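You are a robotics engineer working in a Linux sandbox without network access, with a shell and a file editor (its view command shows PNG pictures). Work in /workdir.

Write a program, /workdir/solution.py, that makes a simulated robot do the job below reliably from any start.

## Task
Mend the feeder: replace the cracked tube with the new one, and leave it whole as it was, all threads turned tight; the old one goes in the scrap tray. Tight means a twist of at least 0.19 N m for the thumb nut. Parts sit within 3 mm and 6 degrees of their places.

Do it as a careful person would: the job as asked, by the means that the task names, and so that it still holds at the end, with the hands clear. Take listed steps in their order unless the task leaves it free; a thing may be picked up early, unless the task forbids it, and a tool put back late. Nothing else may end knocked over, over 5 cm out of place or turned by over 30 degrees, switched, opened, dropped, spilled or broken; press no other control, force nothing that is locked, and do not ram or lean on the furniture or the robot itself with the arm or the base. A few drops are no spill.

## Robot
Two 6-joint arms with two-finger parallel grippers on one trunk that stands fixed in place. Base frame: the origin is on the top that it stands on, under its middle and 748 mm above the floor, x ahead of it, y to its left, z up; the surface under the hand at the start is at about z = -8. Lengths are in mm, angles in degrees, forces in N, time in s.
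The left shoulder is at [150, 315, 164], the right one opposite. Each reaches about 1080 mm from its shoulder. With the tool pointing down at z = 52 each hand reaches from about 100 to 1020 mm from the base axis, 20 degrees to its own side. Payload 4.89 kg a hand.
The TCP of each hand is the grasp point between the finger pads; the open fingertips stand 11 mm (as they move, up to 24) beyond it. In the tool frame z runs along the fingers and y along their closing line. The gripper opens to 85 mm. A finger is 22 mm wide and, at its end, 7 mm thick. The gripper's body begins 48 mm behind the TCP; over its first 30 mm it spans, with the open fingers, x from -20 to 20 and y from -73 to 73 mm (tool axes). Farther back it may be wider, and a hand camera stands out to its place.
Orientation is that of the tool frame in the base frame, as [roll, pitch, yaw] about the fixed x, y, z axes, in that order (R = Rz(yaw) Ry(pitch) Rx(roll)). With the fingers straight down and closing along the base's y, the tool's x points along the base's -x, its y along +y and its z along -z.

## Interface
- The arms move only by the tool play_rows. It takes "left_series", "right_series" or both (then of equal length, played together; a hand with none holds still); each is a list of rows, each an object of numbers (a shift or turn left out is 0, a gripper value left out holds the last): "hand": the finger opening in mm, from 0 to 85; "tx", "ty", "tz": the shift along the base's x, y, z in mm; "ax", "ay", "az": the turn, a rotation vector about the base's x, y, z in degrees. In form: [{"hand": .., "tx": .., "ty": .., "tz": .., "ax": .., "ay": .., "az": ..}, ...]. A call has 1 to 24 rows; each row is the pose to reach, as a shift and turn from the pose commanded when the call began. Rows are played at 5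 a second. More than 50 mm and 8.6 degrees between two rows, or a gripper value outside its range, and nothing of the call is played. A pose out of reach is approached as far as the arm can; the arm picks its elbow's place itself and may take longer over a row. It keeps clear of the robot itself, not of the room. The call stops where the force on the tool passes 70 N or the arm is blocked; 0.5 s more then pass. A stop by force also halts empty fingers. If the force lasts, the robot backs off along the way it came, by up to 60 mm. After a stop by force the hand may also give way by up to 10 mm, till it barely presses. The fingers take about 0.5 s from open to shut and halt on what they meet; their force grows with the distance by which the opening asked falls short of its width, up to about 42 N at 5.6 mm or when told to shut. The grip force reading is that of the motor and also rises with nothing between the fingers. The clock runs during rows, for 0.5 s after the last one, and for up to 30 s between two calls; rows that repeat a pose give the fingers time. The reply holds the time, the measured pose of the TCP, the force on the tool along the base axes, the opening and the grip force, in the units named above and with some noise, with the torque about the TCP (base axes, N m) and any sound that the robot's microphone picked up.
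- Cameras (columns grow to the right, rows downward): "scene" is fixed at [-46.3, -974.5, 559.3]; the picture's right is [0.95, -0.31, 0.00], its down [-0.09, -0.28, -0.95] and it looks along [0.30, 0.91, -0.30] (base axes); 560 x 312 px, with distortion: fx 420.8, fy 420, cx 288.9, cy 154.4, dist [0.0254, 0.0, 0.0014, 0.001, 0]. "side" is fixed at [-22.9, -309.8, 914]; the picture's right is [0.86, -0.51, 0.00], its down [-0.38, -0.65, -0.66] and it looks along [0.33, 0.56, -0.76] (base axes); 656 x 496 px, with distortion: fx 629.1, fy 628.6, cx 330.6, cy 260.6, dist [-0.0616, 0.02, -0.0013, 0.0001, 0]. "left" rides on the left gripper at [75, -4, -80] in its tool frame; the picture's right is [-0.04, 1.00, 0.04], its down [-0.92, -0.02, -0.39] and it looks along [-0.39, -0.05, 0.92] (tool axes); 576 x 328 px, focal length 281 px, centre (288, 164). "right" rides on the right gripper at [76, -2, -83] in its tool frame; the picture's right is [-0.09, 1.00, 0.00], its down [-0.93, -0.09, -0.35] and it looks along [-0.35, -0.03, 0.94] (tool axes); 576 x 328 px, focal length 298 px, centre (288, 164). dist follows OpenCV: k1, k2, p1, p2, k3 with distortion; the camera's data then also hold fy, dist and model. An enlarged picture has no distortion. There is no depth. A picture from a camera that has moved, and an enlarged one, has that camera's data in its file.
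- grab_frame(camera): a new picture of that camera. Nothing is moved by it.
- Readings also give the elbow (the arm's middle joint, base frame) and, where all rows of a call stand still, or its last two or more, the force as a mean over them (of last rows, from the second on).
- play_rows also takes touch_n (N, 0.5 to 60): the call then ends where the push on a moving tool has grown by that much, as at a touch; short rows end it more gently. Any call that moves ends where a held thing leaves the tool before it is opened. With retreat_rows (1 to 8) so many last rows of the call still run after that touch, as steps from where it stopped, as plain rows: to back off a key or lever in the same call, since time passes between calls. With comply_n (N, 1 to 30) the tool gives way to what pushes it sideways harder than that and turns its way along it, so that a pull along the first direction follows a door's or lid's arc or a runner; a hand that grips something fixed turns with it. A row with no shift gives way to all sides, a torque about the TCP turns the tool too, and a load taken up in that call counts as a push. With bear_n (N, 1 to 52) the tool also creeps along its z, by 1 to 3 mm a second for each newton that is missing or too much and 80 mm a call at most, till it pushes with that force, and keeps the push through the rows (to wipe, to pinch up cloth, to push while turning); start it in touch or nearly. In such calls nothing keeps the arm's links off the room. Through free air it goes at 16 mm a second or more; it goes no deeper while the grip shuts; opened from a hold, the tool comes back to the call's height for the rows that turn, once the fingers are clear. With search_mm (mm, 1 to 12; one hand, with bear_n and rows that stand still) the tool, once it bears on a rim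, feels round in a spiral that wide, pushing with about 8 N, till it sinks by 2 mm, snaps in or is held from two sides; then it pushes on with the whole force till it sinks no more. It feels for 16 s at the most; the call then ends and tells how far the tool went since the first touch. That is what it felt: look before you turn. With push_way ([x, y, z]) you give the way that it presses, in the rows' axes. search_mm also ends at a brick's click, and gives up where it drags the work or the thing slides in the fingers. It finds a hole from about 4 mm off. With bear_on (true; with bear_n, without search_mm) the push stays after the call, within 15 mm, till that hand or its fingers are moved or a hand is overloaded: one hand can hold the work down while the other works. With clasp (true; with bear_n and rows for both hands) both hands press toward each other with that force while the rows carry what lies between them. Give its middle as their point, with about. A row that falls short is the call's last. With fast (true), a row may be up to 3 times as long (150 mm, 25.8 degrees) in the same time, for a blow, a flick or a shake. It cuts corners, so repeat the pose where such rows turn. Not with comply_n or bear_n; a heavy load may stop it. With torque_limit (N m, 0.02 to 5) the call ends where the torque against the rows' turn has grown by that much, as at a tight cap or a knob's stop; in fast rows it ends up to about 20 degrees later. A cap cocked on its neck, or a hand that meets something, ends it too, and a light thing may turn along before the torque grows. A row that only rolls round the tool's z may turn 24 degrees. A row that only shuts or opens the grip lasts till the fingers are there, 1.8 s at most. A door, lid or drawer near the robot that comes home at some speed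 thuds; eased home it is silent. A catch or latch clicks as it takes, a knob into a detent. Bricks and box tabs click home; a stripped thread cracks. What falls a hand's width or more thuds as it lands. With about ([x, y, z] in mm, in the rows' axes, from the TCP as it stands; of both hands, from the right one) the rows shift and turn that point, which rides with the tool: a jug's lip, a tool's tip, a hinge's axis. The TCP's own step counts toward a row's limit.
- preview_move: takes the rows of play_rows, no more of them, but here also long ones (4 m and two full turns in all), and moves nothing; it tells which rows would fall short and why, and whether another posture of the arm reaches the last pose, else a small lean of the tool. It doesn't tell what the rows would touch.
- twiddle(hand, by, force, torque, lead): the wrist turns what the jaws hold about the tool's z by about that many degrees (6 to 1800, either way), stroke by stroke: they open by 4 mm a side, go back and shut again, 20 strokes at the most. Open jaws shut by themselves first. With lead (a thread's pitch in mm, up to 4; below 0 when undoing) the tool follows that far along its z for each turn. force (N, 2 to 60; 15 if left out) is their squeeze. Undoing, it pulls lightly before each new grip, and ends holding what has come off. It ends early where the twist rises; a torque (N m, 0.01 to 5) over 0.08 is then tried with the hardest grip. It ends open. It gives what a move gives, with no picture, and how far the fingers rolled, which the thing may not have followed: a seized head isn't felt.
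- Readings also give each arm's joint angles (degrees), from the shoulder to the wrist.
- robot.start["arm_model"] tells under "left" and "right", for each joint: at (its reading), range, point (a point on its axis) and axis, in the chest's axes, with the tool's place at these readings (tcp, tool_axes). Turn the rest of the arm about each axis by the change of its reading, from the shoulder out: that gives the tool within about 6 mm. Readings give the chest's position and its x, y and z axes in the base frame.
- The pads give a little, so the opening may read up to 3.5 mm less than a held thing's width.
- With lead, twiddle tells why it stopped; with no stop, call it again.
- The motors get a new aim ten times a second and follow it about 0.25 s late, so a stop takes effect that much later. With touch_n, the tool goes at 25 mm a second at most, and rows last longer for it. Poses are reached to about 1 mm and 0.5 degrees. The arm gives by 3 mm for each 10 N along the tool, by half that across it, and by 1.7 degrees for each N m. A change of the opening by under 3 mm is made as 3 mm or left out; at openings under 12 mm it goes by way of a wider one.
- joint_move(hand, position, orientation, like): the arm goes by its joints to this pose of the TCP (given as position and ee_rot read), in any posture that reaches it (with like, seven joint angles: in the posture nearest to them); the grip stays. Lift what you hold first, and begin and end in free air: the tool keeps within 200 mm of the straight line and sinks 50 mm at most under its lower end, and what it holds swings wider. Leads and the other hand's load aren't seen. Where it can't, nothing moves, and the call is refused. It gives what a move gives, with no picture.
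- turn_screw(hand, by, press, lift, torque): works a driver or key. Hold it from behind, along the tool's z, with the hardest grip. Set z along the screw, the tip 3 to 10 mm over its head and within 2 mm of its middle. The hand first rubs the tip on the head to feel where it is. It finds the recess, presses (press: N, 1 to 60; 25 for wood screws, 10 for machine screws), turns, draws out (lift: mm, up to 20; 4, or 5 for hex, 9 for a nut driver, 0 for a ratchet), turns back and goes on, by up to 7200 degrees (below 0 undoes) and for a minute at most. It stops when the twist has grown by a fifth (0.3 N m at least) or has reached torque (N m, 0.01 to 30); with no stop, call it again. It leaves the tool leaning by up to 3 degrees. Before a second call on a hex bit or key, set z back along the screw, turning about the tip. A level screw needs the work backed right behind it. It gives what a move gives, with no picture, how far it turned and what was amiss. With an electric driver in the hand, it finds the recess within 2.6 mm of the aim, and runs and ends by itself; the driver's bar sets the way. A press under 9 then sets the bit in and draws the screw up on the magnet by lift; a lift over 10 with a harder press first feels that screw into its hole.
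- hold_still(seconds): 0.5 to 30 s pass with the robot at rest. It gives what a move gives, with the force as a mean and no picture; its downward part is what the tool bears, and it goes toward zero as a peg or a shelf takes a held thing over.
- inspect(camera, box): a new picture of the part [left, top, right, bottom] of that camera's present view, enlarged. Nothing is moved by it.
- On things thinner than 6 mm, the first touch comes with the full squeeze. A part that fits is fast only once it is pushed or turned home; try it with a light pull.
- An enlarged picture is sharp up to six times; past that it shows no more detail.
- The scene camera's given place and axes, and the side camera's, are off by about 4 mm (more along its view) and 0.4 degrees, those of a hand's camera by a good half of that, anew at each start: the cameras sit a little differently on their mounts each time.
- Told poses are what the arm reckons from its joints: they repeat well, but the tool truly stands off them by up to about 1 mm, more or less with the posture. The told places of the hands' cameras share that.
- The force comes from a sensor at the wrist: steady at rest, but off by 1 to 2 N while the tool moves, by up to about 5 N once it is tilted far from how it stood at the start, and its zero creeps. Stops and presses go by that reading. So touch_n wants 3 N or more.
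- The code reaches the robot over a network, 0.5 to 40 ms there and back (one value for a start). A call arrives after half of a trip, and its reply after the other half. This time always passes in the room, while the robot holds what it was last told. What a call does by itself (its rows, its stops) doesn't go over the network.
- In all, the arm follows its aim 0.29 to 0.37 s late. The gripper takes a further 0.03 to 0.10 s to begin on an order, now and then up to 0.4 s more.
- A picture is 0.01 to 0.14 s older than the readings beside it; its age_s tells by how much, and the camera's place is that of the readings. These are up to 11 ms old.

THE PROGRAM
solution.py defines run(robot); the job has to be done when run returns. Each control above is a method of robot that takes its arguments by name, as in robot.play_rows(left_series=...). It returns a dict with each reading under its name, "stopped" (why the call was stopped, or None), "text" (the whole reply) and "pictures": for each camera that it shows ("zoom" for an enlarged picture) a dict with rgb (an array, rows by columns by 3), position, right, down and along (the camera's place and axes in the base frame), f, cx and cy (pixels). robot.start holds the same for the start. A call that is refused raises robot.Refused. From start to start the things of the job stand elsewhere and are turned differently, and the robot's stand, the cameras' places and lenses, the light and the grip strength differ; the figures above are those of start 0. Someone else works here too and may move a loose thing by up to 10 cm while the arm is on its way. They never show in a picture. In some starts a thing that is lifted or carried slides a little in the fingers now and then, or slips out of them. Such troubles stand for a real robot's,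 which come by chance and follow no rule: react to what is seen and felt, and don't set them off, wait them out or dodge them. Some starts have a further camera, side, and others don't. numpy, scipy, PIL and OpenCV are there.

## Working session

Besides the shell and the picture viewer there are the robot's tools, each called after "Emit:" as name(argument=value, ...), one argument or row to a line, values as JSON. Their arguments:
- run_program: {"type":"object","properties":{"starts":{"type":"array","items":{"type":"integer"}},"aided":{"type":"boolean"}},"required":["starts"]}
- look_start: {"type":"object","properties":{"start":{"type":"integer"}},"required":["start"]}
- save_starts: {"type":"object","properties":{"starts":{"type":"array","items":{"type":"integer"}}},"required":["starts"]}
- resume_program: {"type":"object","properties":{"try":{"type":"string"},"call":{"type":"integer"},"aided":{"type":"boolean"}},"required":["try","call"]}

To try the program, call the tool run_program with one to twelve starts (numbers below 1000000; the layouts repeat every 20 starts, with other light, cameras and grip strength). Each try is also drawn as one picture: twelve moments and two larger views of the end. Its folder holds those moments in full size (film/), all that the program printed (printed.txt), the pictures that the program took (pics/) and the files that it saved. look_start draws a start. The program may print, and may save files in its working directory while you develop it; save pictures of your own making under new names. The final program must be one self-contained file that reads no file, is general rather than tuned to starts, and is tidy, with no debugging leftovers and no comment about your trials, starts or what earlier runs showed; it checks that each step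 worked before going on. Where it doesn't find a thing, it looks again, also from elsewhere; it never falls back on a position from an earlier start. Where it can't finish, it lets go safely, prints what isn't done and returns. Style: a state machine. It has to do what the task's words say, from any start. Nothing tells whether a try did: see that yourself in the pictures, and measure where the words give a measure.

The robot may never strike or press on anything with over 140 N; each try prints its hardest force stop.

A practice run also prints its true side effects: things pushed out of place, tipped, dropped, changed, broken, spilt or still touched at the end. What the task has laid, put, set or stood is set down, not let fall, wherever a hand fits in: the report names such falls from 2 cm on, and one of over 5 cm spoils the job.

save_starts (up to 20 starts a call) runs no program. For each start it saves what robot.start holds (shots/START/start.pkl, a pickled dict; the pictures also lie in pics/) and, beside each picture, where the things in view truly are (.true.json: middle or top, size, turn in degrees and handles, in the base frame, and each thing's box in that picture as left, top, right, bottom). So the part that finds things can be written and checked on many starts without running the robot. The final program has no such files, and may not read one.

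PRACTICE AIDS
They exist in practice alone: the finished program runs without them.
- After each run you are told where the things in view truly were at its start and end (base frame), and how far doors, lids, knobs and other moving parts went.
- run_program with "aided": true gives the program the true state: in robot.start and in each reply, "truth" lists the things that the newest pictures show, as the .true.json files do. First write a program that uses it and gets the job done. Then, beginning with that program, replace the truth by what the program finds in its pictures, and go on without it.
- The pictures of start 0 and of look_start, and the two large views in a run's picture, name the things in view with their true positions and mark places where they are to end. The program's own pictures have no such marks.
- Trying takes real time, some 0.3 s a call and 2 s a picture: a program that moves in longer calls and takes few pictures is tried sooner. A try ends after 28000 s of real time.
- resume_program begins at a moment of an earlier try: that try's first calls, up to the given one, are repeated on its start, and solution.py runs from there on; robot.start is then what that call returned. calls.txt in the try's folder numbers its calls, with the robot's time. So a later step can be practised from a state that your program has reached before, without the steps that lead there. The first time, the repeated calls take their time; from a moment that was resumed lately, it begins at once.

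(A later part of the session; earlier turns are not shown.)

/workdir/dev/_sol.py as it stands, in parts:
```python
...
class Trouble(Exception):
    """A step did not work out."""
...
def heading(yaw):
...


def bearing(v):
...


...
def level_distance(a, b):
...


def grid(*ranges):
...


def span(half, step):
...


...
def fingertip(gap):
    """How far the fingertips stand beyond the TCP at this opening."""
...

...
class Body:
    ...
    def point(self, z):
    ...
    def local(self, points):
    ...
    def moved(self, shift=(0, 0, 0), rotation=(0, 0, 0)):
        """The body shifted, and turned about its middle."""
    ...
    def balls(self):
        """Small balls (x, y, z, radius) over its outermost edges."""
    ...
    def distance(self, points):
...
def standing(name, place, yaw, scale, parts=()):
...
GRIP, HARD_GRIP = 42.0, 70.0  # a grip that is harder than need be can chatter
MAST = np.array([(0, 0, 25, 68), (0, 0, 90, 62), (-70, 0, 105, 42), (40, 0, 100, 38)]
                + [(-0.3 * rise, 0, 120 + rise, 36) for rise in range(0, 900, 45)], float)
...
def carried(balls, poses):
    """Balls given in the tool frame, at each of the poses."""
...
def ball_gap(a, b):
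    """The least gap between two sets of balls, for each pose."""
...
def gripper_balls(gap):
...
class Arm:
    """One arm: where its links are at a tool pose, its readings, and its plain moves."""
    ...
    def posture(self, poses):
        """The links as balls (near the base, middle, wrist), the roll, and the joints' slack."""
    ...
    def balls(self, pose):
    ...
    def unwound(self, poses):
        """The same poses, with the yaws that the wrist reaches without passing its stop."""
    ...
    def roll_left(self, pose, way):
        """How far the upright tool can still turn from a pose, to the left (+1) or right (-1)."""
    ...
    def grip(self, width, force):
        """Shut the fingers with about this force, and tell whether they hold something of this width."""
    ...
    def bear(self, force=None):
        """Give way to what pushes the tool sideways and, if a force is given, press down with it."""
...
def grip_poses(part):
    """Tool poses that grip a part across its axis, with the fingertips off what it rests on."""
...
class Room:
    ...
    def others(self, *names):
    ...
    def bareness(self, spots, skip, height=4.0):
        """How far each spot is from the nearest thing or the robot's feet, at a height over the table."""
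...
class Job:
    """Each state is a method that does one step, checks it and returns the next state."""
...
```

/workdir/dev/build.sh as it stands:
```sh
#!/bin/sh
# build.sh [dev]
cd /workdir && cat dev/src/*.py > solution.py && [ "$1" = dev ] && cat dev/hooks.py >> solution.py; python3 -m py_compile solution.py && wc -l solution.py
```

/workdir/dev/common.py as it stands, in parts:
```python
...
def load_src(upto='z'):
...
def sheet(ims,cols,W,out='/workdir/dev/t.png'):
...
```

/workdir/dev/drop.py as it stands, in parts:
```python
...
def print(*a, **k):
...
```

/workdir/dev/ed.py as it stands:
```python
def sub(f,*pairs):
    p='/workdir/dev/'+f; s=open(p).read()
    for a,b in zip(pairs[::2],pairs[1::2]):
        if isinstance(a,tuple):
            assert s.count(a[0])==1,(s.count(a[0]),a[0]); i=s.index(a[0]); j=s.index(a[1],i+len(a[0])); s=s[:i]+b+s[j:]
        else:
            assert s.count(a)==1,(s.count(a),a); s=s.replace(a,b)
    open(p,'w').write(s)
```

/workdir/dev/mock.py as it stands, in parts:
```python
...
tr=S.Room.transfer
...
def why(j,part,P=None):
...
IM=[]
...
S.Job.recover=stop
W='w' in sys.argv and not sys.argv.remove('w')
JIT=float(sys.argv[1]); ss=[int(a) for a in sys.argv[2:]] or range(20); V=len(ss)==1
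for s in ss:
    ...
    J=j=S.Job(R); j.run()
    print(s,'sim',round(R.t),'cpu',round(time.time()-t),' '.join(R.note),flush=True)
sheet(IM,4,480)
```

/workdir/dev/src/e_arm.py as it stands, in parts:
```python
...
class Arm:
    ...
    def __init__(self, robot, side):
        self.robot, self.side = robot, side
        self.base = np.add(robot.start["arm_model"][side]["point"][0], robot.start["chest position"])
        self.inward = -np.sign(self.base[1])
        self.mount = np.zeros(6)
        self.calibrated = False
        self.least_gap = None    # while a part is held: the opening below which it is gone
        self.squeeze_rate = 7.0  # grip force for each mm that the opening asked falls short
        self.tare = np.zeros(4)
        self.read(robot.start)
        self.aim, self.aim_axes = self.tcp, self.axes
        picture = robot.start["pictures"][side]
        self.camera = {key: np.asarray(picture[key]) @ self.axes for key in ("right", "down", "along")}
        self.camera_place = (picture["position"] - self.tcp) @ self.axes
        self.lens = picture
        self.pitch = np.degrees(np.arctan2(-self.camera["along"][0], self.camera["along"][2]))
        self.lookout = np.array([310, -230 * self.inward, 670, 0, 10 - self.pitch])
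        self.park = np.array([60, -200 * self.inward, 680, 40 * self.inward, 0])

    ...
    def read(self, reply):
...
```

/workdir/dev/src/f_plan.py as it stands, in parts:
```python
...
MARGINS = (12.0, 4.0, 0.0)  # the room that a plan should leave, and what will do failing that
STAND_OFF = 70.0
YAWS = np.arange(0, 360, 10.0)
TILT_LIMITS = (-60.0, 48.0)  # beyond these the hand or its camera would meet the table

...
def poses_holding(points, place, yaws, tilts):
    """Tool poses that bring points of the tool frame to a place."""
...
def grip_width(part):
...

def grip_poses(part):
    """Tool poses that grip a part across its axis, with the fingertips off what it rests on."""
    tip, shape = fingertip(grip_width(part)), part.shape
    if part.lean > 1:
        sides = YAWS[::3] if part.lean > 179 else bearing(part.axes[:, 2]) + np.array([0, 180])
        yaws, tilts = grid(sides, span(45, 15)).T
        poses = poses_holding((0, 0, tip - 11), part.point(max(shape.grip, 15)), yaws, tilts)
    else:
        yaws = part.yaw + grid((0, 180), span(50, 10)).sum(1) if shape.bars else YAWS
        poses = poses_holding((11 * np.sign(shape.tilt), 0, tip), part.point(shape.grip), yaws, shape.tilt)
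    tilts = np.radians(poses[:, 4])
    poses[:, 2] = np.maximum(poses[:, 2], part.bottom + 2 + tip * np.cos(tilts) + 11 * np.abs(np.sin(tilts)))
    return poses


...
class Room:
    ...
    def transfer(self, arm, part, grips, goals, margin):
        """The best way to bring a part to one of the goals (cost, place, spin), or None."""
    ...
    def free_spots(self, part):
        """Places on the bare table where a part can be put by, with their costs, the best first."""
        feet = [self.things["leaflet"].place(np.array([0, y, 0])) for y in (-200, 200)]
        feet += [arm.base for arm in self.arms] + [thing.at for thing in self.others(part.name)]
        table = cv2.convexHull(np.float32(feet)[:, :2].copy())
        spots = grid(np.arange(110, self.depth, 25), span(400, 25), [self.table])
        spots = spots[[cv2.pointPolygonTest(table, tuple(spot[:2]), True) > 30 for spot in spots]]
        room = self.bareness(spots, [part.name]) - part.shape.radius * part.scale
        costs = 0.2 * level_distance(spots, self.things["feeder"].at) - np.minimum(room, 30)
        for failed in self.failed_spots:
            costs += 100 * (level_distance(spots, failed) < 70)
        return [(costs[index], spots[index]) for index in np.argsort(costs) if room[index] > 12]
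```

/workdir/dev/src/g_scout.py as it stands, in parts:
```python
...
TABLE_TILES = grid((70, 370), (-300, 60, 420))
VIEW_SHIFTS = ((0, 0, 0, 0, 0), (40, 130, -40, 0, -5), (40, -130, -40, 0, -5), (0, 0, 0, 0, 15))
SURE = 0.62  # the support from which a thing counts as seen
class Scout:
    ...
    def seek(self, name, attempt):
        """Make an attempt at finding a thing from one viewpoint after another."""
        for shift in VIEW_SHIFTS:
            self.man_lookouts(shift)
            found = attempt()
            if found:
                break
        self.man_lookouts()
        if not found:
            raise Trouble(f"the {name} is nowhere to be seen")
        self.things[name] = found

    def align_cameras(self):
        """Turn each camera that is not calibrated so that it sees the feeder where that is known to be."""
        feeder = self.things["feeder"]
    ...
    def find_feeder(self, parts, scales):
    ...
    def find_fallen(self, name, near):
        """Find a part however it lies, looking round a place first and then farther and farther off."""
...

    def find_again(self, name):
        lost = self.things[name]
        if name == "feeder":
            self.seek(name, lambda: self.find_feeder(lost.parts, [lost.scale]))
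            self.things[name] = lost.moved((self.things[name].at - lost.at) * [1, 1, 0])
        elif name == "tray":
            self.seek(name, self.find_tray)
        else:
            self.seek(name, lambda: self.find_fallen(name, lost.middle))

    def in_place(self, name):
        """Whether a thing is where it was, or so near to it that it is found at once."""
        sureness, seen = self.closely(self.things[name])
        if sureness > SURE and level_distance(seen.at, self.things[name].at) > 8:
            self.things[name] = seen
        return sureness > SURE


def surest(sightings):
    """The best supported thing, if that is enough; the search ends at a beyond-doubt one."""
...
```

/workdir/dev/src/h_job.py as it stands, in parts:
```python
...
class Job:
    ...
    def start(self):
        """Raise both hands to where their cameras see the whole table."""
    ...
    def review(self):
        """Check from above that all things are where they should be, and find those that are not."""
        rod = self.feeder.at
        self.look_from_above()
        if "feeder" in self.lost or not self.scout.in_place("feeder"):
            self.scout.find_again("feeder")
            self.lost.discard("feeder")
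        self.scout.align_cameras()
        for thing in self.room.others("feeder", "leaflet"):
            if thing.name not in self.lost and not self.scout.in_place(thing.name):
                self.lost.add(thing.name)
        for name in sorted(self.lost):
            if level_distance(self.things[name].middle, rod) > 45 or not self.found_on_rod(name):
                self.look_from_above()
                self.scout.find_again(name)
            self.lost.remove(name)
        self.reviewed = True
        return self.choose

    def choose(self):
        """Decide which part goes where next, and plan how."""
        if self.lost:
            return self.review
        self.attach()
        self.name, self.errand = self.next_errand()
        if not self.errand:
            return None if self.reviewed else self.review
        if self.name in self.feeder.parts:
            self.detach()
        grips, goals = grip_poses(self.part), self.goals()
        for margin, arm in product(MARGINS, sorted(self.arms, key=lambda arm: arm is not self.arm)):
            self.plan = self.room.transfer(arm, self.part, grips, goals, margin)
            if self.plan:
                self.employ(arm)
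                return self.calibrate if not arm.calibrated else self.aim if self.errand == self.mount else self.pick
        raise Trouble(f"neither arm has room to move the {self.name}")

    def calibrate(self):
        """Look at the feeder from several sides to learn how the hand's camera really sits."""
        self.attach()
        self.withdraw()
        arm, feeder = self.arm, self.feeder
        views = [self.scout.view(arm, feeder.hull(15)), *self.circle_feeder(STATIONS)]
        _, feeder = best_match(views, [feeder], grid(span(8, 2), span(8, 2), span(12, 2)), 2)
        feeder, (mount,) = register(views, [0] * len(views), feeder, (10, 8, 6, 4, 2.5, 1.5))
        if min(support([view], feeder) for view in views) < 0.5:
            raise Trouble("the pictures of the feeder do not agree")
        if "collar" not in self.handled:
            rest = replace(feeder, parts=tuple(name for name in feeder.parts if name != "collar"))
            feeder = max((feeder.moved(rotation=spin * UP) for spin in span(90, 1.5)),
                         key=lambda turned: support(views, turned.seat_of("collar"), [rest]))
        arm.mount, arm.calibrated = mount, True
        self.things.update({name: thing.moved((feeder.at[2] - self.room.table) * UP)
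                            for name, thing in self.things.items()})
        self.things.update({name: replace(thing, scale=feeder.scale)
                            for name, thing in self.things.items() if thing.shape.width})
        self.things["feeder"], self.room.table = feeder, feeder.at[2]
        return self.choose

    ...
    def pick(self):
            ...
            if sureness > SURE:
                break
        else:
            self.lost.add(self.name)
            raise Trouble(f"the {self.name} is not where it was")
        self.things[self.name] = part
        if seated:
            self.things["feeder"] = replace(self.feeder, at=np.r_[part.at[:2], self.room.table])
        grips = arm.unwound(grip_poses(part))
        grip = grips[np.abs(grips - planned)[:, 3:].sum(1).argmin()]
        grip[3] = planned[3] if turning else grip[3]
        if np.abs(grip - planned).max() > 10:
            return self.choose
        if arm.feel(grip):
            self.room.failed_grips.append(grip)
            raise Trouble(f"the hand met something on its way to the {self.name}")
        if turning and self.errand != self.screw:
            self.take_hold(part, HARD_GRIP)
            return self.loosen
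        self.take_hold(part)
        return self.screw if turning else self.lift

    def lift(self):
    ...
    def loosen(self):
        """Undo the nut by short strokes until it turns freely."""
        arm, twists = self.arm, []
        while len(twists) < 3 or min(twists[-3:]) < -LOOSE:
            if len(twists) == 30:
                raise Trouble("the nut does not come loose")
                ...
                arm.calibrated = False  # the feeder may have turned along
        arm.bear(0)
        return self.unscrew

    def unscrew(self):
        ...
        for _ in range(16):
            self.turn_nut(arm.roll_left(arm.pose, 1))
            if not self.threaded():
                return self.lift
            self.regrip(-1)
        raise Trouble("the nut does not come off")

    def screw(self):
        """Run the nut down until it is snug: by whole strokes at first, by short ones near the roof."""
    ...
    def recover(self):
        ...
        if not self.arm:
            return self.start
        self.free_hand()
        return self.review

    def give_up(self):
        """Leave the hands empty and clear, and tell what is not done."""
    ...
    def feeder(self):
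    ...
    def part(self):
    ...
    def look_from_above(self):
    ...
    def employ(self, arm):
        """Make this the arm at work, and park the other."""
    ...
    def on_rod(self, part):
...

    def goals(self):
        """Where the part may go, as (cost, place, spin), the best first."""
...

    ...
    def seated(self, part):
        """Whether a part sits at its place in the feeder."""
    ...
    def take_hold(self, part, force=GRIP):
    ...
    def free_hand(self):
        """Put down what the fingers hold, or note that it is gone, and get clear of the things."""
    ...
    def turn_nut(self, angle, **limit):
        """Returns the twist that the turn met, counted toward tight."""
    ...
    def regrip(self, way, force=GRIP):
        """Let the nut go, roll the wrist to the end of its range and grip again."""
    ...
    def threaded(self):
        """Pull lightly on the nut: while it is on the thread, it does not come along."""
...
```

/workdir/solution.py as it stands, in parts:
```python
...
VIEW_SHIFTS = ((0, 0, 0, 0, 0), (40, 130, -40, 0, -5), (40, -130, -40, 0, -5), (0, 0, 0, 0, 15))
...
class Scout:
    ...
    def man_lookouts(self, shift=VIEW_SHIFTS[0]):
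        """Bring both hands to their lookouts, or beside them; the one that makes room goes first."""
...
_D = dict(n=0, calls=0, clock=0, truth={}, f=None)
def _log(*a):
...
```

View /workdir/runs/020_start11/film/11_830s.png

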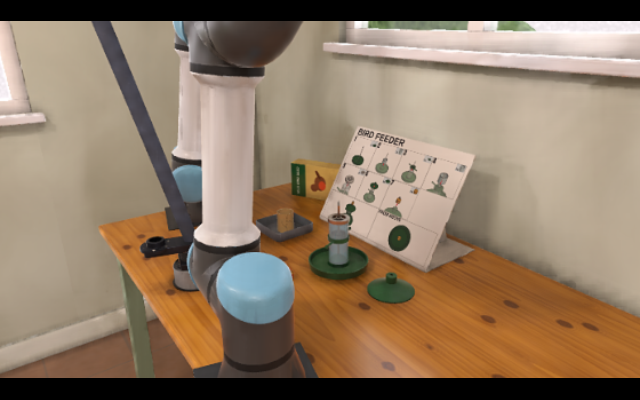

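```bash
cd /workdir/dev
python - <<'E'
from ed import sub
sub('src/h_job.py',
'''        if turning and self.errand != self.screw:
            self.take_hold(part, HARD_GRIP)
            return self.loosen
        self.take_hold(part)
        return self.screw if turning else self.lift
''','''        following = (self.lift if not turning else self.screw if self.errand == self.screw
                     else self.loosen if seated else self.unscrew)
        self.take_hold(part, HARD_GRIP if following == self.loosen else GRIP)
        return following
''',
'''        arm.bear(0)
        return self.unscrew
''','''        return self.unscrew
''',
'''            self.turn_nut(arm.roll_left(arm.pose, 1))
            if not self.threaded():
                return self.lift
            self.regrip(-1)
''','''            if not self.threaded():
                return self.lift
            if arm.roll_left(arm.pose, 1) < 90:
                self.regrip(-1)
            self.turn_nut(arm.roll_left(arm.pose, 1))
''',
('''        rod = self.feeder.at
        self.look_from_above()''','''        self.scout.align_cameras()'''),
'''        rod = self.feeder.at
        self.look_from_above()
        self.lost.discard("feeder")
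        self.scout.follow_feeder(filter(self.belongs_on_top, self.lost))
''')
sub('src/g_scout.py',
('''    def find_again(self, name):''','''    def in_place'''),
'''    def follow_feeder(self, tops):
        """Bring the feeder's place up to date; it may or may not bear one of these further parts."""
        known = self.things["feeder"]
        looks = [known] + [replace(known, parts=(*known.parts, top)) for top in tops]
        seen = surest(map(self.closely, looks)) or self.seek("feeder", lambda: next(
            filter(None, (self.find_feeder(look.parts, [look.scale]) for look in looks)), None))
        self.things["feeder"] = known.moved((seen.at - known.at) * [1, 1, 0] * (level_distance(seen.at, known.at) > 8))

    def find_again(self, name):
        near = self.things[name].middle
        found = self.seek(name, self.find_tray if name == "tray" else lambda: self.find_fallen(name, near))
        self.room.depth = max(self.room.depth, found.at[0] + 70)

''',
'''        self.things[name] = found

''','''        self.things[name] = found
        return found

''')
E
grep -n "follow_feeder" -B6 -A16 src/h_job.py | head -50
cat > t1.py <<'E'
from common import *
S=load_src(); np.set_printoptions(precision=0,suppress=True,linewidth=200)
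class R: pass
sh=np.array([(0,0,0,0,0),(40,130,-40,0,-5),(40,-130,-40,0,-5),(0,0,0,0,15),(0,110,-70,0,0),(0,-110,-70,0,0),(20,120,-90,0,0),(20,-120,-90,0,0),(0,120,-100,0,0),(0,-120,-100,0,0)],float)
for s in (14,3,8,0,5):
    R.start=start(s); A=[S.Arm(R,x) for x in('right','left')]
    for a,b in (A,A[::-1]):
        P=a.lookout+sh; L,pan,roll,slack=a.posture(P); mine=np.concatenate(L+[S.carried(S.gripper_balls(85),P)],1)
        ot=np.stack([b.balls(p) for p in b.lookout+sh])
        print(s,a.side[0],round(a.pitch),'slack',slack,'mast',S.ball_gap(mine[:,3:],S.MAST[None]),'other',S.ball_gap(mine,ot))
E
python t1.py
```

```text
56-
57-    def review(self):
58-        """Check from above that all things are where they should be, and find those that are not."""
59-        rod = self.feeder.at
60-        self.look_from_above()
61-        self.lost.discard("feeder")
62:        self.scout.follow_feeder(filter(self.belongs_on_top, self.lost))
63-        self.scout.align_cameras()
64-        for thing in self.room.others("feeder", "leaflet"):
65-            if thing.name not in self.lost and not self.scout.in_place(thing.name):
66-                self.lost.add(thing.name)
67-        for name in sorted(self.lost):
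68-            if level_distance(self.things[name].middle, rod) > 45 or not self.found_on_rod(name):
69-                self.look_from_above()
70-                self.scout.find_again(name)
71-            self.lost.remove(name)
72-        self.reviewed = True
73-        return self.choose
74-
75-    def choose(self):
76-        """Decide which part goes where next, and plan how."""
77-        if self.lost:
78-            return self.review
14 r 28 slack [ -3. -20.  16.  16.  20.  34.  23.  38.  29.  43.] mast [150. 160. 164. 151. 161. 162. 161. 164. 162. 164.] other [303. 303. 303. 303. 303. 303. 303. 303. 303. 303.]
14 l 22 slack [ 5. 20. -8. 22. 37. 25. 41. 28. 45. 33.] mast [151. 165. 161. 151. 163. 163. 165. 163. 166. 165.] other [303. 303. 303. 303. 303. 303. 303. 303. 303. 303.]
3 r 30 slack [ -7. -20.  15.  13.  19.  33.  22.  37.  28.  42.] mast [150. 160. 164. 151. 160. 162. 161. 163. 162. 164.] other [303. 303. 303. 303. 303. 303. 303. 303. 303. 303.]
3 l 27 slack [ -2.  17. -20.  16.  34.  21.  38.  24.  43.  30.] mast [151. 164. 160. 151. 162. 161. 164. 161. 165. 163.] other [303. 303. 303. 303. 303. 303. 303. 303. 303. 303.]
8 r 21 slack [ 6. -6. 21. 23. 25. 38. 28. 42. 33. 46.] mast [151. 162. 165. 151. 163. 163. 163. 165. 165. 166.] other [303. 303. 303. 303. 303. 303. 303. 303. 303. 303.]
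8 l 27 slack [ -2.  17. -20.  17.  35.  21.  39.  24.  43.  30.] mast [150. 164. 160. 151. 162. 161. 164. 161. 165. 163.] other [303. 303. 303. 303. 303. 303. 303. 303. 303. 303.]
0 r 21 slack [ 7. -4. 22. 24. 26. 38. 29. 42. 34. 46.] mast [151. 162. 165. 151. 163. 164. 163. 165. 165. 166.] other [303. 303. 303. 303. 303. 303. 303. 303. 303. 303.]
0 l 23 slack [  4.  20. -10.  21.  37.  24.  41.  27.  45.  32.] mast [151. 165. 161. 151. 163. 162. 165. 162. 166. 164.] other [303. 303. 303. 303. 303. 303. 303. 303. 303. 303.]
5 r 27 slack [ -2. -20.  17.  16.  21.  34.  24.  38.  30.  43.] mast [151. 160. 164. 151. 161. 162. 161. 164. 163. 165.] other [303. 303. 303. 303. 303. 303. 303. 303. 303. 303.]
5 l 23 slack [  4.  20. -10.  21.  37.  24.  41.  27.  45.  32.] mast [150. 165. 161. 151. 163. 162. 165. 162. 166. 164.] other [303. 303. 303. 303. 303. 303. 303. 303. 303. 303.]
```

```bash
cd /workdir/dev; python - <<'E'
from ed import sub
sub('src/g_scout.py','(40, 130, -40, 0, -5), (40, -130, -40, 0, -5)','(0, 120, -60, 0, 0), (0, -120, -60, 0, 0)')
sub('src/e_arm.py','[310, -230 * self.inward, 670,','[305, -230 * self.inward, 655,')
E
sed -i 's/^sh=.*/sh=np.array(S.VIEW_SHIFTS,float)/' t1.py; python t1.py | head -4
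python - <<'E'
s=open('/workdir/dev/mock.py').read()
head,tail=s.split("W='w' in sys.argv")
new=head+'''
import copy
ch0=S.Job.choose; STAT=[]
def moved_ok(j,t):
    pts=t.balls()[:,:3]; o=j.room.others(t.name)
    return min(x.distance(pts).min() for x in o)>GAP+3 and j.room.bareness(pts,[t.name]).min()>GAP+3 and j.room.bareness(t.at[None],[t.name])[0]>5 and t.at[0]>60 and j.things['leaflet'].local(t.at)[0]<40
def feasible(j):
    grips,goals=S.grip_poses(j.part),j.goals()
    for margin,arm in S.product(S.MARGINS,j.arms):
        if tr(j.room,arm,j.part,grips,goals,margin): return margin
def choose(j):
    r=ch0(j)
    if r==j.aim and j.name not in R.done:
        R.done.add(j.name); t0=j.things[j.name]; d0=j.room.depth; n=0
        for _ in range(300):
            t=t0.moved(rng.uniform(50,100)*S.heading(rng.uniform(0,360)))
            if not moved_ok(j,t): continue
            j.things[j.name]=t; j.room.depth=max(d0,t.at[0]+70); m=feasible(j); STAT.append((j.name,m)); n+=1
            if m is None:
                pts=t.balls()[:,:3]; print('  NO',s,j.name,t.at[:2],{x.name:round(x.distance(pts).min()-3) for x in j.room.others(t.name) if x.distance(pts).min()<60})
                if W: why(j,t)
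            if n==N: break
        j.things[j.name]=t0; j.room.depth=d0
    return r
S.Job.choose=choose; GAP=7; N=8
'''+"W='w' in sys.argv"+tail.replace("R.t=0;","R.t=0; R.done=set();").replace("sheet(IM,4,480)","print('STAT',*[f'{a}|{b};' for a,b in STAT])").replace("V=len(ss)==1","V=0").replace("    print(s,'sim'","    0 and print(s,'sim'")
open('/workdir/dev/stress.py','w').write(new)
E
nproc; cat > st.sh <<'E'
#!/bin/bash
# planner stress test: moved parts
seq 0 19 | OMP_NUM_THREADS=1 OPENBLAS_NUM_THREADS=1 xargs -P $(nproc) -I{} python stress.py 0 {} $1 > st.out 2>&1
grep -v STAT st.out | cut -c1-170 | head -${2:-60}
grep STAT st.out | sed 's/STAT //' | tr ';' '\n' | sed 's/^ //' | sort | uniq -c | tr -s ' ' | tr '\n' ','
E
chmod +x st.sh; time ./st.sh
```

```text
14 r 28 slack [ 8. 22. 36. 22.] mast [150. 163. 165. 151.] other [303. 303. 303. 303.]
14 l 22 slack [14. 39. 26. 28.] mast [151. 166. 165. 151.] other [303. 303. 303. 303.]
3 r 30 slack [ 6. 20. 35. 20.] mast [150. 162. 164. 151.] other [303. 303. 303. 303.]
3 l 27 slack [ 9. 37. 22. 23.] mast [151. 165. 163. 151.] other [303. 303. 303. 303.]
2
  NO 0 ring [365. 299.] {'leaflet': 28, 'tray': 35}
  NO 0 roof [128. -22.] {}
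  NO 0 nut [307. 149.] {'feeder': 14, 'leaflet': 35}
  NO 1 collar [ 298. -116.] {'roof': 12}
  NO 2 collar [ 142. -129.] {}
  NO 2 collar [ 124. -140.] {}
  NO 2 short tube [178. 189.] {'feeder': 23, 'tray': 22, 'nut': 48}
  NO 2 short tube [186. 203.] {'feeder': 37, 'tray': 9, 'nut': 44}
  NO 2 nut [278. 119.] {'feeder': 17}
  NO 3 nut [422. -55.] {'feeder': 18}
  NO 3 nut [416. -52.] {'feeder': 17}
  NO 3 nut [410. -52.] {'feeder': 13}
  NO 4 nut [ 90. -52.] {}
  NO 5 collar [125. 152.] {'tray': 32}
  NO 5 collar [ 66. 104.] {}
  NO 5 short tube [ 175. -246.] {}
  NO 5 short tube [ 181. -244.] {}
  NO 6 collar [187. 250.] {'tray': 50, 'nut': 42, 'short tube': 21}
  NO 6 collar [123. 136.] {'nut': 21}
  NO 6 collar [195. 233.] {'tray': 38, 'nut': 26, 'short tube': 12}
  NO 6 nut [236. 139.] {'feeder': 13}
  NO 6 nut [271. 156.] {'feeder': 12}
  NO 7 collar [ 61. 145.] {}
  NO 7 collar [190. 170.] {'tray': 31}
  NO 7 collar [111. 159.] {}
  NO 7 ring [ 82. -64.] {'roof': 8}
  NO 7 ring [ 70. -87.] {'roof': 31}
  NO 8 short tube [353. 206.] {'feeder': 10, 'tray': 50}
  NO 8 ring [118. -21.] {}
  NO 9 ring [ 90. -79.] {}
  NO 9 ring [114. -42.] {}
  NO 10 nut [285. 270.] {'feeder': 15}
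  NO 11 collar [69. 88.] {}
  NO 11 nut [250. -18.] {'feeder': 18}
  NO 12 collar [214. 117.] {'feeder': 31, 'roof': 7}
  NO 12 collar [186. 181.] {'tray': 29, 'roof': 25}
  NO 12 collar [182. 171.] {'tray': 34, 'roof': 14}
  NO 12 collar [305. 172.] {'feeder': 51, 'tray': 23, 'short tube': 21}
  NO 12 ring [ 99. -38.] {'roof': 29}
  NO 12 ring [104. -39.] {'roof': 26}
  NO 12 ring [105. -64.] {'roof': 48}
  NO 12 ring [117. -46.] {'roof': 26}
  NO 12 nut [211. -54.] {'feeder': 15}
  NO 13 collar [162. 186.] {'feeder': 17}
  NO 13 collar [182. 201.] {'feeder': 21}
  NO 13 nut [316.  62.] {'feeder': 11}
  NO 14 short tube [303. 200.] {'feeder': 12, 'tray': 22}
  NO 14 ring [123.  31.] {'roof': 39}
  NO 15 ring [106.  54.] {}
  NO 15 nut [381.  87.] {'feeder': 16}
  NO 15 nut [385. 109.] {'feeder': 7}
  NO 16 collar [123.  -6.] {'roof': 43, 'short tube': 16}
  NO 16 collar [105.  18.] {'roof': 14, 'short tube': 26}
  NO 16 collar [  62. -116.] {}
  NO 16 collar [ 128. -128.] {}
  NO 17 nut [ 337. -115.] {'feeder': 9}
  NO 18 short tube [161. 263.] {'feeder': 18, 'tray': 41}
  NO 18 nut [309. 100.] {'feeder': 10}
  NO 19 collar [ 180. -246.] {'roof': 30, 'short tube': 37}
  NO 19 collar [  84. -157.] {'roof': 14}
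 20 , 13 collar|0.0, 101 collar|12.0, 20 collar|4.0, 26 collar|None, 159 new tube|12.0, 1 new tube|4.0, 3 nut|0.0, 131 nut|12.0, 10 nut|4.0, 16 nut|None, 3 ring|0.0, 132 ring|12.0, 11 ring|4.0, 14 ring|None, 3 roof|0.0, 150 roof|12.0, 6 roof|4.0, 1 roof|None, 10 short tube|0.0, 127 short tube|12.0, 16 short tube|4.0, 7 short tube|None,
real	2m37.496s
user	5m2.612s
sys	0m3.954s
```

```bash
cd /workdir/runs; grep "did not close\|is not where it was" 01[35]*/printed.txt | cut -c1-100
```

```text
013_start44/printed.txt:pick: the fingers did not close on the nut
013_start50/printed.txt:pick: the fingers did not close on the nut
013_start51/printed.txt:pick: the new tube is not where it was
013_start54/printed.txt:pick: the fingers did not close on the new tube
013_start55/printed.txt:pick: the fingers did not close on the new tube
015_start60/printed.txt:pick: the fingers did not close on the short tube
015_start61/printed.txt:pick: the fingers did not close on the collar
015_start62/printed.txt:pick: the fingers did not close on the collar
015_start63/printed.txt:pick: the new tube is not where it was
015_start65/printed.txt:pick: the fingers did not close on the short tube
015_start66/printed.txt:pick: the new tube is not where it was
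```

```bash
cd /workdir/dev; python - <<'E'
from ed import sub
sub('src/f_plan.py',
('def grip_poses(part):','    tilts = np.radians(poses[:, 4])'),
'''def grip_poses(part, any_tilt=False):
    """Tool poses that grip a part across its axis, with the fingertips off what it rests on."""
    tip, shape = fingertip(grip_width(part)), part.shape
    if part.lean > 1:
        sides = YAWS[::3] if part.lean > 179 else bearing(part.axes[:, 2]) + np.array([0, 180])
        yaws, tilts = grid(sides, TILTS).T
        poses = poses_holding((0, 0, tip - 11), part.point(max(shape.grip, 15)), yaws, tilts)
    else:
        sides = part.yaw + grid((0, 180), span(50, 10)).sum(1) if shape.bars else YAWS
        yaws, tilts = grid(sides, TILTS if any_tilt else [shape.tilt]).T
        poses = poses_holding(grid(11 * np.tan(np.radians(tilts)), [0], [tip]), part.point(shape.grip), yaws, tilts)
''',
'YAWS = np.arange(0, 360, 10.0)\n','YAWS, TILTS = np.arange(0, 360, 10.0), span(45, 15)\n')
sub('src/h_job.py',
('''        grips, goals = grip_poses(self.part), self.goals()''','''    def calibrate'''),
'''        if not self.make_plan():
            self.errand = self.put_aside
            self.room.failed_spots.append(self.part.at)
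            if self.on_rod(self.part) or not self.make_plan(any_tilt=True):
                raise Trouble(f"neither arm has room to move the {self.name}")
        return self.calibrate if not self.arm.calibrated else self.aim if self.errand == self.mount else self.pick

''',
'''    def goals(self):''','''    def make_plan(self, any_tilt=False):
        """Plan the errand and employ an arm for it; tells whether there is room."""
        grips, goals = grip_poses(self.part, any_tilt), self.goals()
        for margin, arm in product(MARGINS, sorted(self.arms, key=lambda arm: arm is not self.arm)):
            self.plan = self.room.transfer(arm, self.part, grips, goals, margin)
            if self.plan:
                self.employ(arm)
                return True
        return False

    def goals(self):''',
'grips = arm.unwound(grip_poses(part))','grips = arm.unwound(grip_poses(part, any_tilt=True))')
sub('stress.py','''        if tr(j.room,arm,j.part,grips,goals,margin): return margin
''','''        if tr(j.room,arm,j.part,grips,goals,margin): return margin
    if depth==3: return 'loop'
    j.errand=j.put_aside; j.room.failed_spots.append(j.part.at); grips,goals=S.grip_poses(j.part,True),j.goals(); j.errand=j.mount
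    try:
      for margin,arm in S.product(S.MARGINS,j.arms):
        p=tr(j.room,arm,j.part,grips,goals,margin)
        if p:
            j.things[j.name]=S.standing(j.name,p.place,j.part.yaw+p.yaw-p.grip[3],j.part.scale); r=feasible(j,depth+1)
            return r and 'via'+(r if isinstance(r,str) else '') or (r==0 and 'via' or None)
    finally: j.room.failed_spots.pop()
''','def feasible(j):','def feasible(j,depth=0):')
E
time ./st.sh
```

```text
  NO 7 ring [ 82. -64.] {'roof': 8}
  NO 15 nut [385. 109.] {'feeder': 7}
 20 , 13 collar|0.0, 101 collar|12.0, 20 collar|4.0, 24 collar|via, 2 collar|viavia, 159 new tube|12.0, 1 new tube|4.0, 3 nut|0.0, 131 nut|12.0, 10 nut|4.0, 1 nut|None, 15 nut|via, 3 ring|0.0, 132 ring|12.0, 11 ring|4.0, 1 ring|None, 13 ring|via, 3 roof|0.0, 150 roof|12.0, 6 roof|4.0, 1 roof|via, 10 short tube|0.0, 127 short tube|12.0, 16 short tube|4.0, 7 short tube|via,
real	2m50.154s
user	5m32.524s
sys	0m4.321s
```

```bash
cd /workdir/dev; python - <<'E'
from ed import sub
sub('src/f_plan.py','''costs = 0.2 * level_distance(spots, self.things["feeder"].at) - np.minimum(room, 30)''','''costs = 0.2 * np.abs(level_distance(spots, self.things["feeder"].at) - 160) - np.minimum(room, 30)''')
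sub('src/h_job.py','''            self.room.failed_grips.append(grip)
''','',
'''            return self.start
        self.free_hand()
''','''            return self.start
        if self.plan:
            self.room.failed_grips.append(self.plan.grip)
        self.free_hand()
''')
E
export OMP_NUM_THREADS=1 OPENBLAS_NUM_THREADS=1; (python mock.py 100 > m2.out 2>&1 &) ; python mock.py 0 | cut -c1-150; sleep 5; cut -c1-150 m2.out
```

```text
0 sim 309 cpu 6 l cal5 l l l l l l l l l l l l
1 sim 314 cpu 7 l cal5 l l l l l l l l l l l l
2 sim 326 cpu 7 l cal5 l l l l l l l l l l l l
3 sim 306 cpu 6 r cal5 r r r r r r r r r r r r
4 sim 342 cpu 7 l cal5 l l l l l l-cra r cal5 r r r r r r r
5 sim 363 cpu 7 r cal5 r r r r r-col l-col r-col l-col r r r r-col l-col r-col l-col r-col l-col r r-col l-col r-col l cal5 l-col r-col l l-sho r r r 
6 sim 325 cpu 6 l cal5 l l l l l l l l l l l l
7 sim 334 cpu 6 r cal4 r r r r r r r r r r r r
8 sim 343 cpu 7 l cal5 l l l l l l-cra r-cra l-cra r-cra l l l l l l l
9 sim 315 cpu 6 r cal5 r r r r r r r r r r r r
10 sim 305 cpu 5 l cal4 l l l l l l l l l l l l
11 sim 334 cpu 7 r cal5 r r r r r r r r r r r r
12 sim 310 cpu 6 r cal5 r r r r r r r r r r r r
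13 sim 306 cpu 7 l cal5 l l l l l l l l l l l l
14 sim 304 cpu 6 l cal5 l l l l l l l l l l l l
15 sim 311 cpu 7 l cal5 l l l l l l l l l l l l
16 sim 328 cpu 6 l cal5 l l l l l l l l l l l l
17 sim 314 cpu 6 r cal5 r r r r r r r r r r r r
18 sim 338 cpu 7 l cal5 l l l l l l l l l l l l
19 sim 318 cpu 6 r cal5 r r r r r r r r r r r r
0 sim 295 cpu 6 l cal5 l l l l l l-cra r-cra l l l l l l l
1 sim 321 cpu 7 l cal5 l l l l l l l l l l l l
2 sim 348 cpu 6 r cal5 r r r r r r-cra l cal5 l l l-col r r r r r
3 sim 311 cpu 6 r cal5 r r r r r r r r r r r r
4 sim 343 cpu 8 l cal5 l l l l l l-cra r-cra l l l l l l l
5 sim 326 cpu 6 r cal5 r r r r r r r r r r r r
6 sim 321 cpu 6 l cal5 l l l l l l l l l l l l
7 sim 321 cpu 6 r cal4 r r r r r r r r r r r r
choose: neither arm has room to move the cracked tube
8 sim 130 cpu 4 l cal4 l l l l l l-cra r-cra l-cra r-cra l-cra r-cra
9 sim 315 cpu 7 r cal5 r r r r r r r r r r r r
10 sim 318 cpu 6 l cal5 l l l l l l l l l l l l
11 sim 308 cpu 6 r cal5 r r r r r r r r r r r r
12 sim 305 cpu 6 r cal5 r r r r r r r r r r r r
13 sim 312 cpu 7 l cal5 l l l l l l l l l l l l
14 sim 331 cpu 7 l cal5 l l l l l l l l l l l l
15 sim 317 cpu 7 l cal5 l l l l l l l l l l l l
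16 sim 347 cpu 6 l cal5 l l l l l l l l l l l l
17 sim 316 cpu 6 r cal5 r r r r r r r r r r r r
18 sim 324 cpu 7 l cal5 l l l l l l l l l l l l
19 sim 299 cpu 6 r cal5 r r r r r r r r r r r r
```

```bash
cd /workdir/dev; python - <<'E'
from ed import sub
sub('src/h_job.py','''            if self.on_rod(self.part) or not self.make_plan(any_tilt=True):
''','''            if not self.make_plan():
''','''    def make_plan(self, any_tilt=False):
        """Plan the errand and employ an arm for it; tells whether there is room."""
        grips, goals = grip_poses(self.part, any_tilt), self.goals()
''','''    def make_plan(self):
        """Plan the errand and employ an arm for it; tells whether there is room."""
        grips = grip_poses(self.part, any_tilt=self.errand != self.mount and not self.on_rod(self.part))
        goals = self.goals()
''')
E
export OMP_NUM_THREADS=1 OPENBLAS_NUM_THREADS=1; python mock.py 100 8 | tail -1;  python mock.py 0 5 8 4 2 7 12 18 19| cut -c1-150
```

```text
8 sim 358 cpu 7 l cal4 l l l l l l-cra r-cra l-cra r-cra l-cra r-cra l l-cra r cal5 r r r r r r r
5 sim 363 cpu 7 r cal5 r r r r r-col l-col r-col l-col r r r r-col l-col r-col l-col r-col l-col r r-col l-col r-col l cal5 l-col r-col l l-sho r r r 
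8 sim 343 cpu 7 l cal5 l l l l l l-cra r-cra l-cra r-cra l l l l l l l
4 sim 342 cpu 6 l cal5 l l l l l l-cra r cal5 r r r r r r r
2 sim 326 cpu 6 l cal5 l l l l l l l l l l l l
7 sim 334 cpu 6 r cal4 r r r r r r r r r r r r
12 sim 310 cpu 5 r cal5 r r r r r r r r r r r r
18 sim 338 cpu 7 l cal5 l l l l l l l l l l l l
19 sim 318 cpu 6 r cal5 r r r r r r r r r r r r
```

View /workdir/dev/t.png

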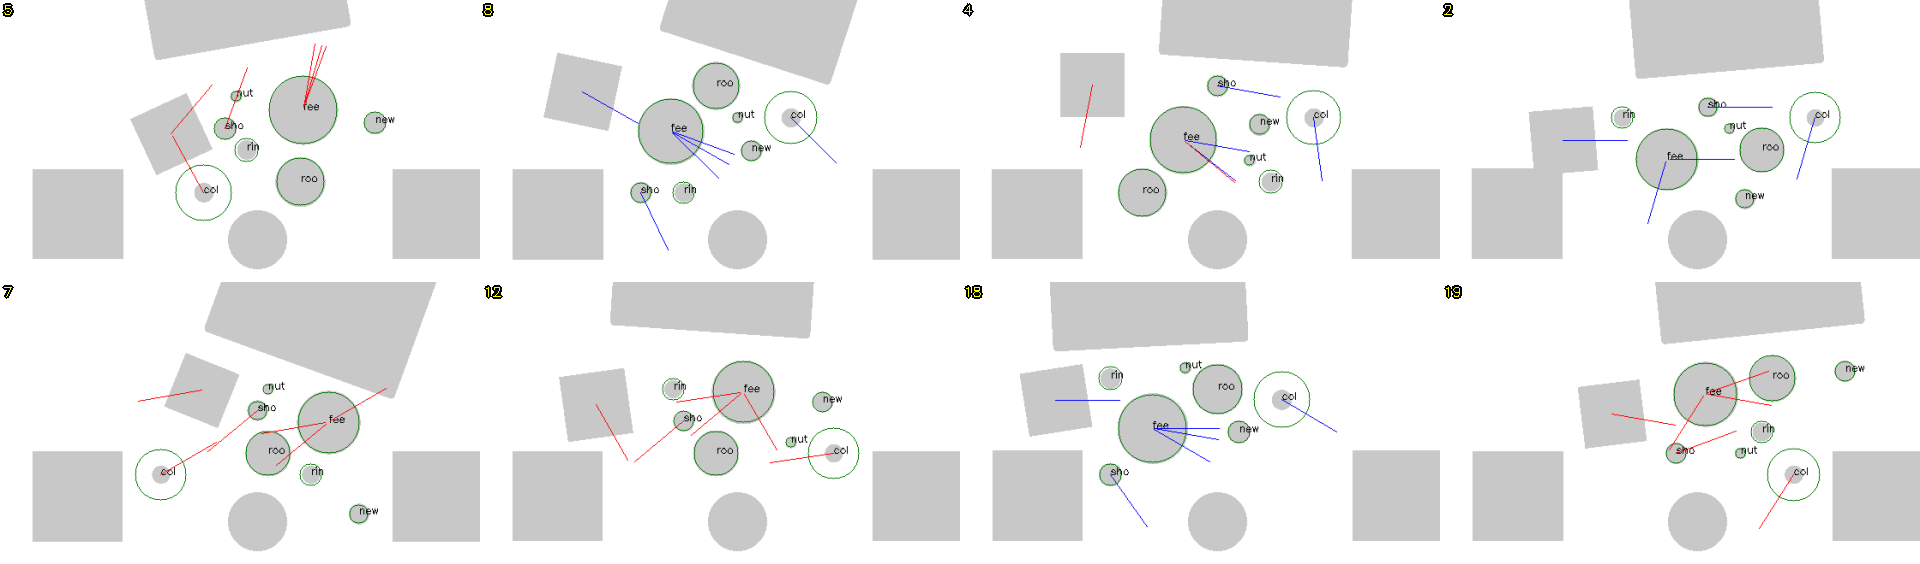

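```bash
cd /workdir/dev; sed -i 's/self.things\["feeder"\].at) - 160)/self.things["feeder"].at) - 140)/' src/f_plan.py
export OMP_NUM_THREADS=1 OPENBLAS_NUM_THREADS=1; (python mock.py 100 > m2.out 2>&1 &) ; python mock.py 0 | cut -c1-150 | grep -e "-\|:"; sleep 8; echo; cut -c1-150 m2.out | grep -e "-\|:"
```

```text
4 sim 343 cpu 6 l cal5 l l l l l l-cra r cal5 r r r r r r r
8 sim 309 cpu 6 l cal5 l l l l l l-cra r-cra l-cra r-cra l l l l l l l

2 sim 346 cpu 6 r cal5 r r r r r r-cra l cal5 l l l-col r r r r r
4 sim 361 cpu 6 l cal5 l l l l l l-cra r cal5 r r r r-sho l-sho r-sho l l l l
8 sim 358 cpu 6 l cal4 l l l l l l-cra r-cra l-cra r-cra l-cra r-cra l l-cra r cal5 r r r r r r r
10 sim 324 cpu 6 l cal5 l l l l l l-cra r-cra l l l l l l l
```

```bash
cd /workdir/dev
cat > via.py <<'E'

# ---- force the put-aside fallback with odd tilts
_V = set(); _mp = Job.make_plan; _gp = grip_poses
def _make_plan(j):
    global grip_poses
    if j.errand == j.mount and j.name not in _V and j.name in VIA:
        _V.add(j.name); j._via = True
        return False
    if getattr(j, '_via', False):
        j._via = False
        for t in np.random.default_rng(_D['calls']).permutation([-45, -30, -15, 15, 30] + [0] * (j.part.shape.tilt > 0)):
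            grip_poses = lambda p, any_tilt=False: (lambda g: g[g[:, 4] == t])(_gp(p, True))
            r = _mp(j); grip_poses = _gp
            if r: _log('VIA', j.name, t); return r
    return _mp(j)
Job.make_plan = _make_plan
E
./build.sh dev; cat drop.py via.py >> ../solution.py; cat >> ../solution.py <<'E'
SEED=1
VIA=('new tube','collar','short tube','ring','roof','nut')
def CHOICE(rng,name,errand):
    if name=='nut': return rng.choice(['tip','up']) if errand=='put_aside' else 'down'
    if name=='roof': return 'up' if errand=='put_aside' else rng.choice(['down','no'])
    return 'no'
_st=Job.start
def start(j):
    r=_st(j)
    for sh in VIEW_SHIFTS+VIEW_SHIFTS[:1]: j.scout.man_lookouts(sh)
    return r
Job.start=start
E
python -c "import ast;ast.parse(open('../solution.py').read())"
```

```text
1815 solution.py
```

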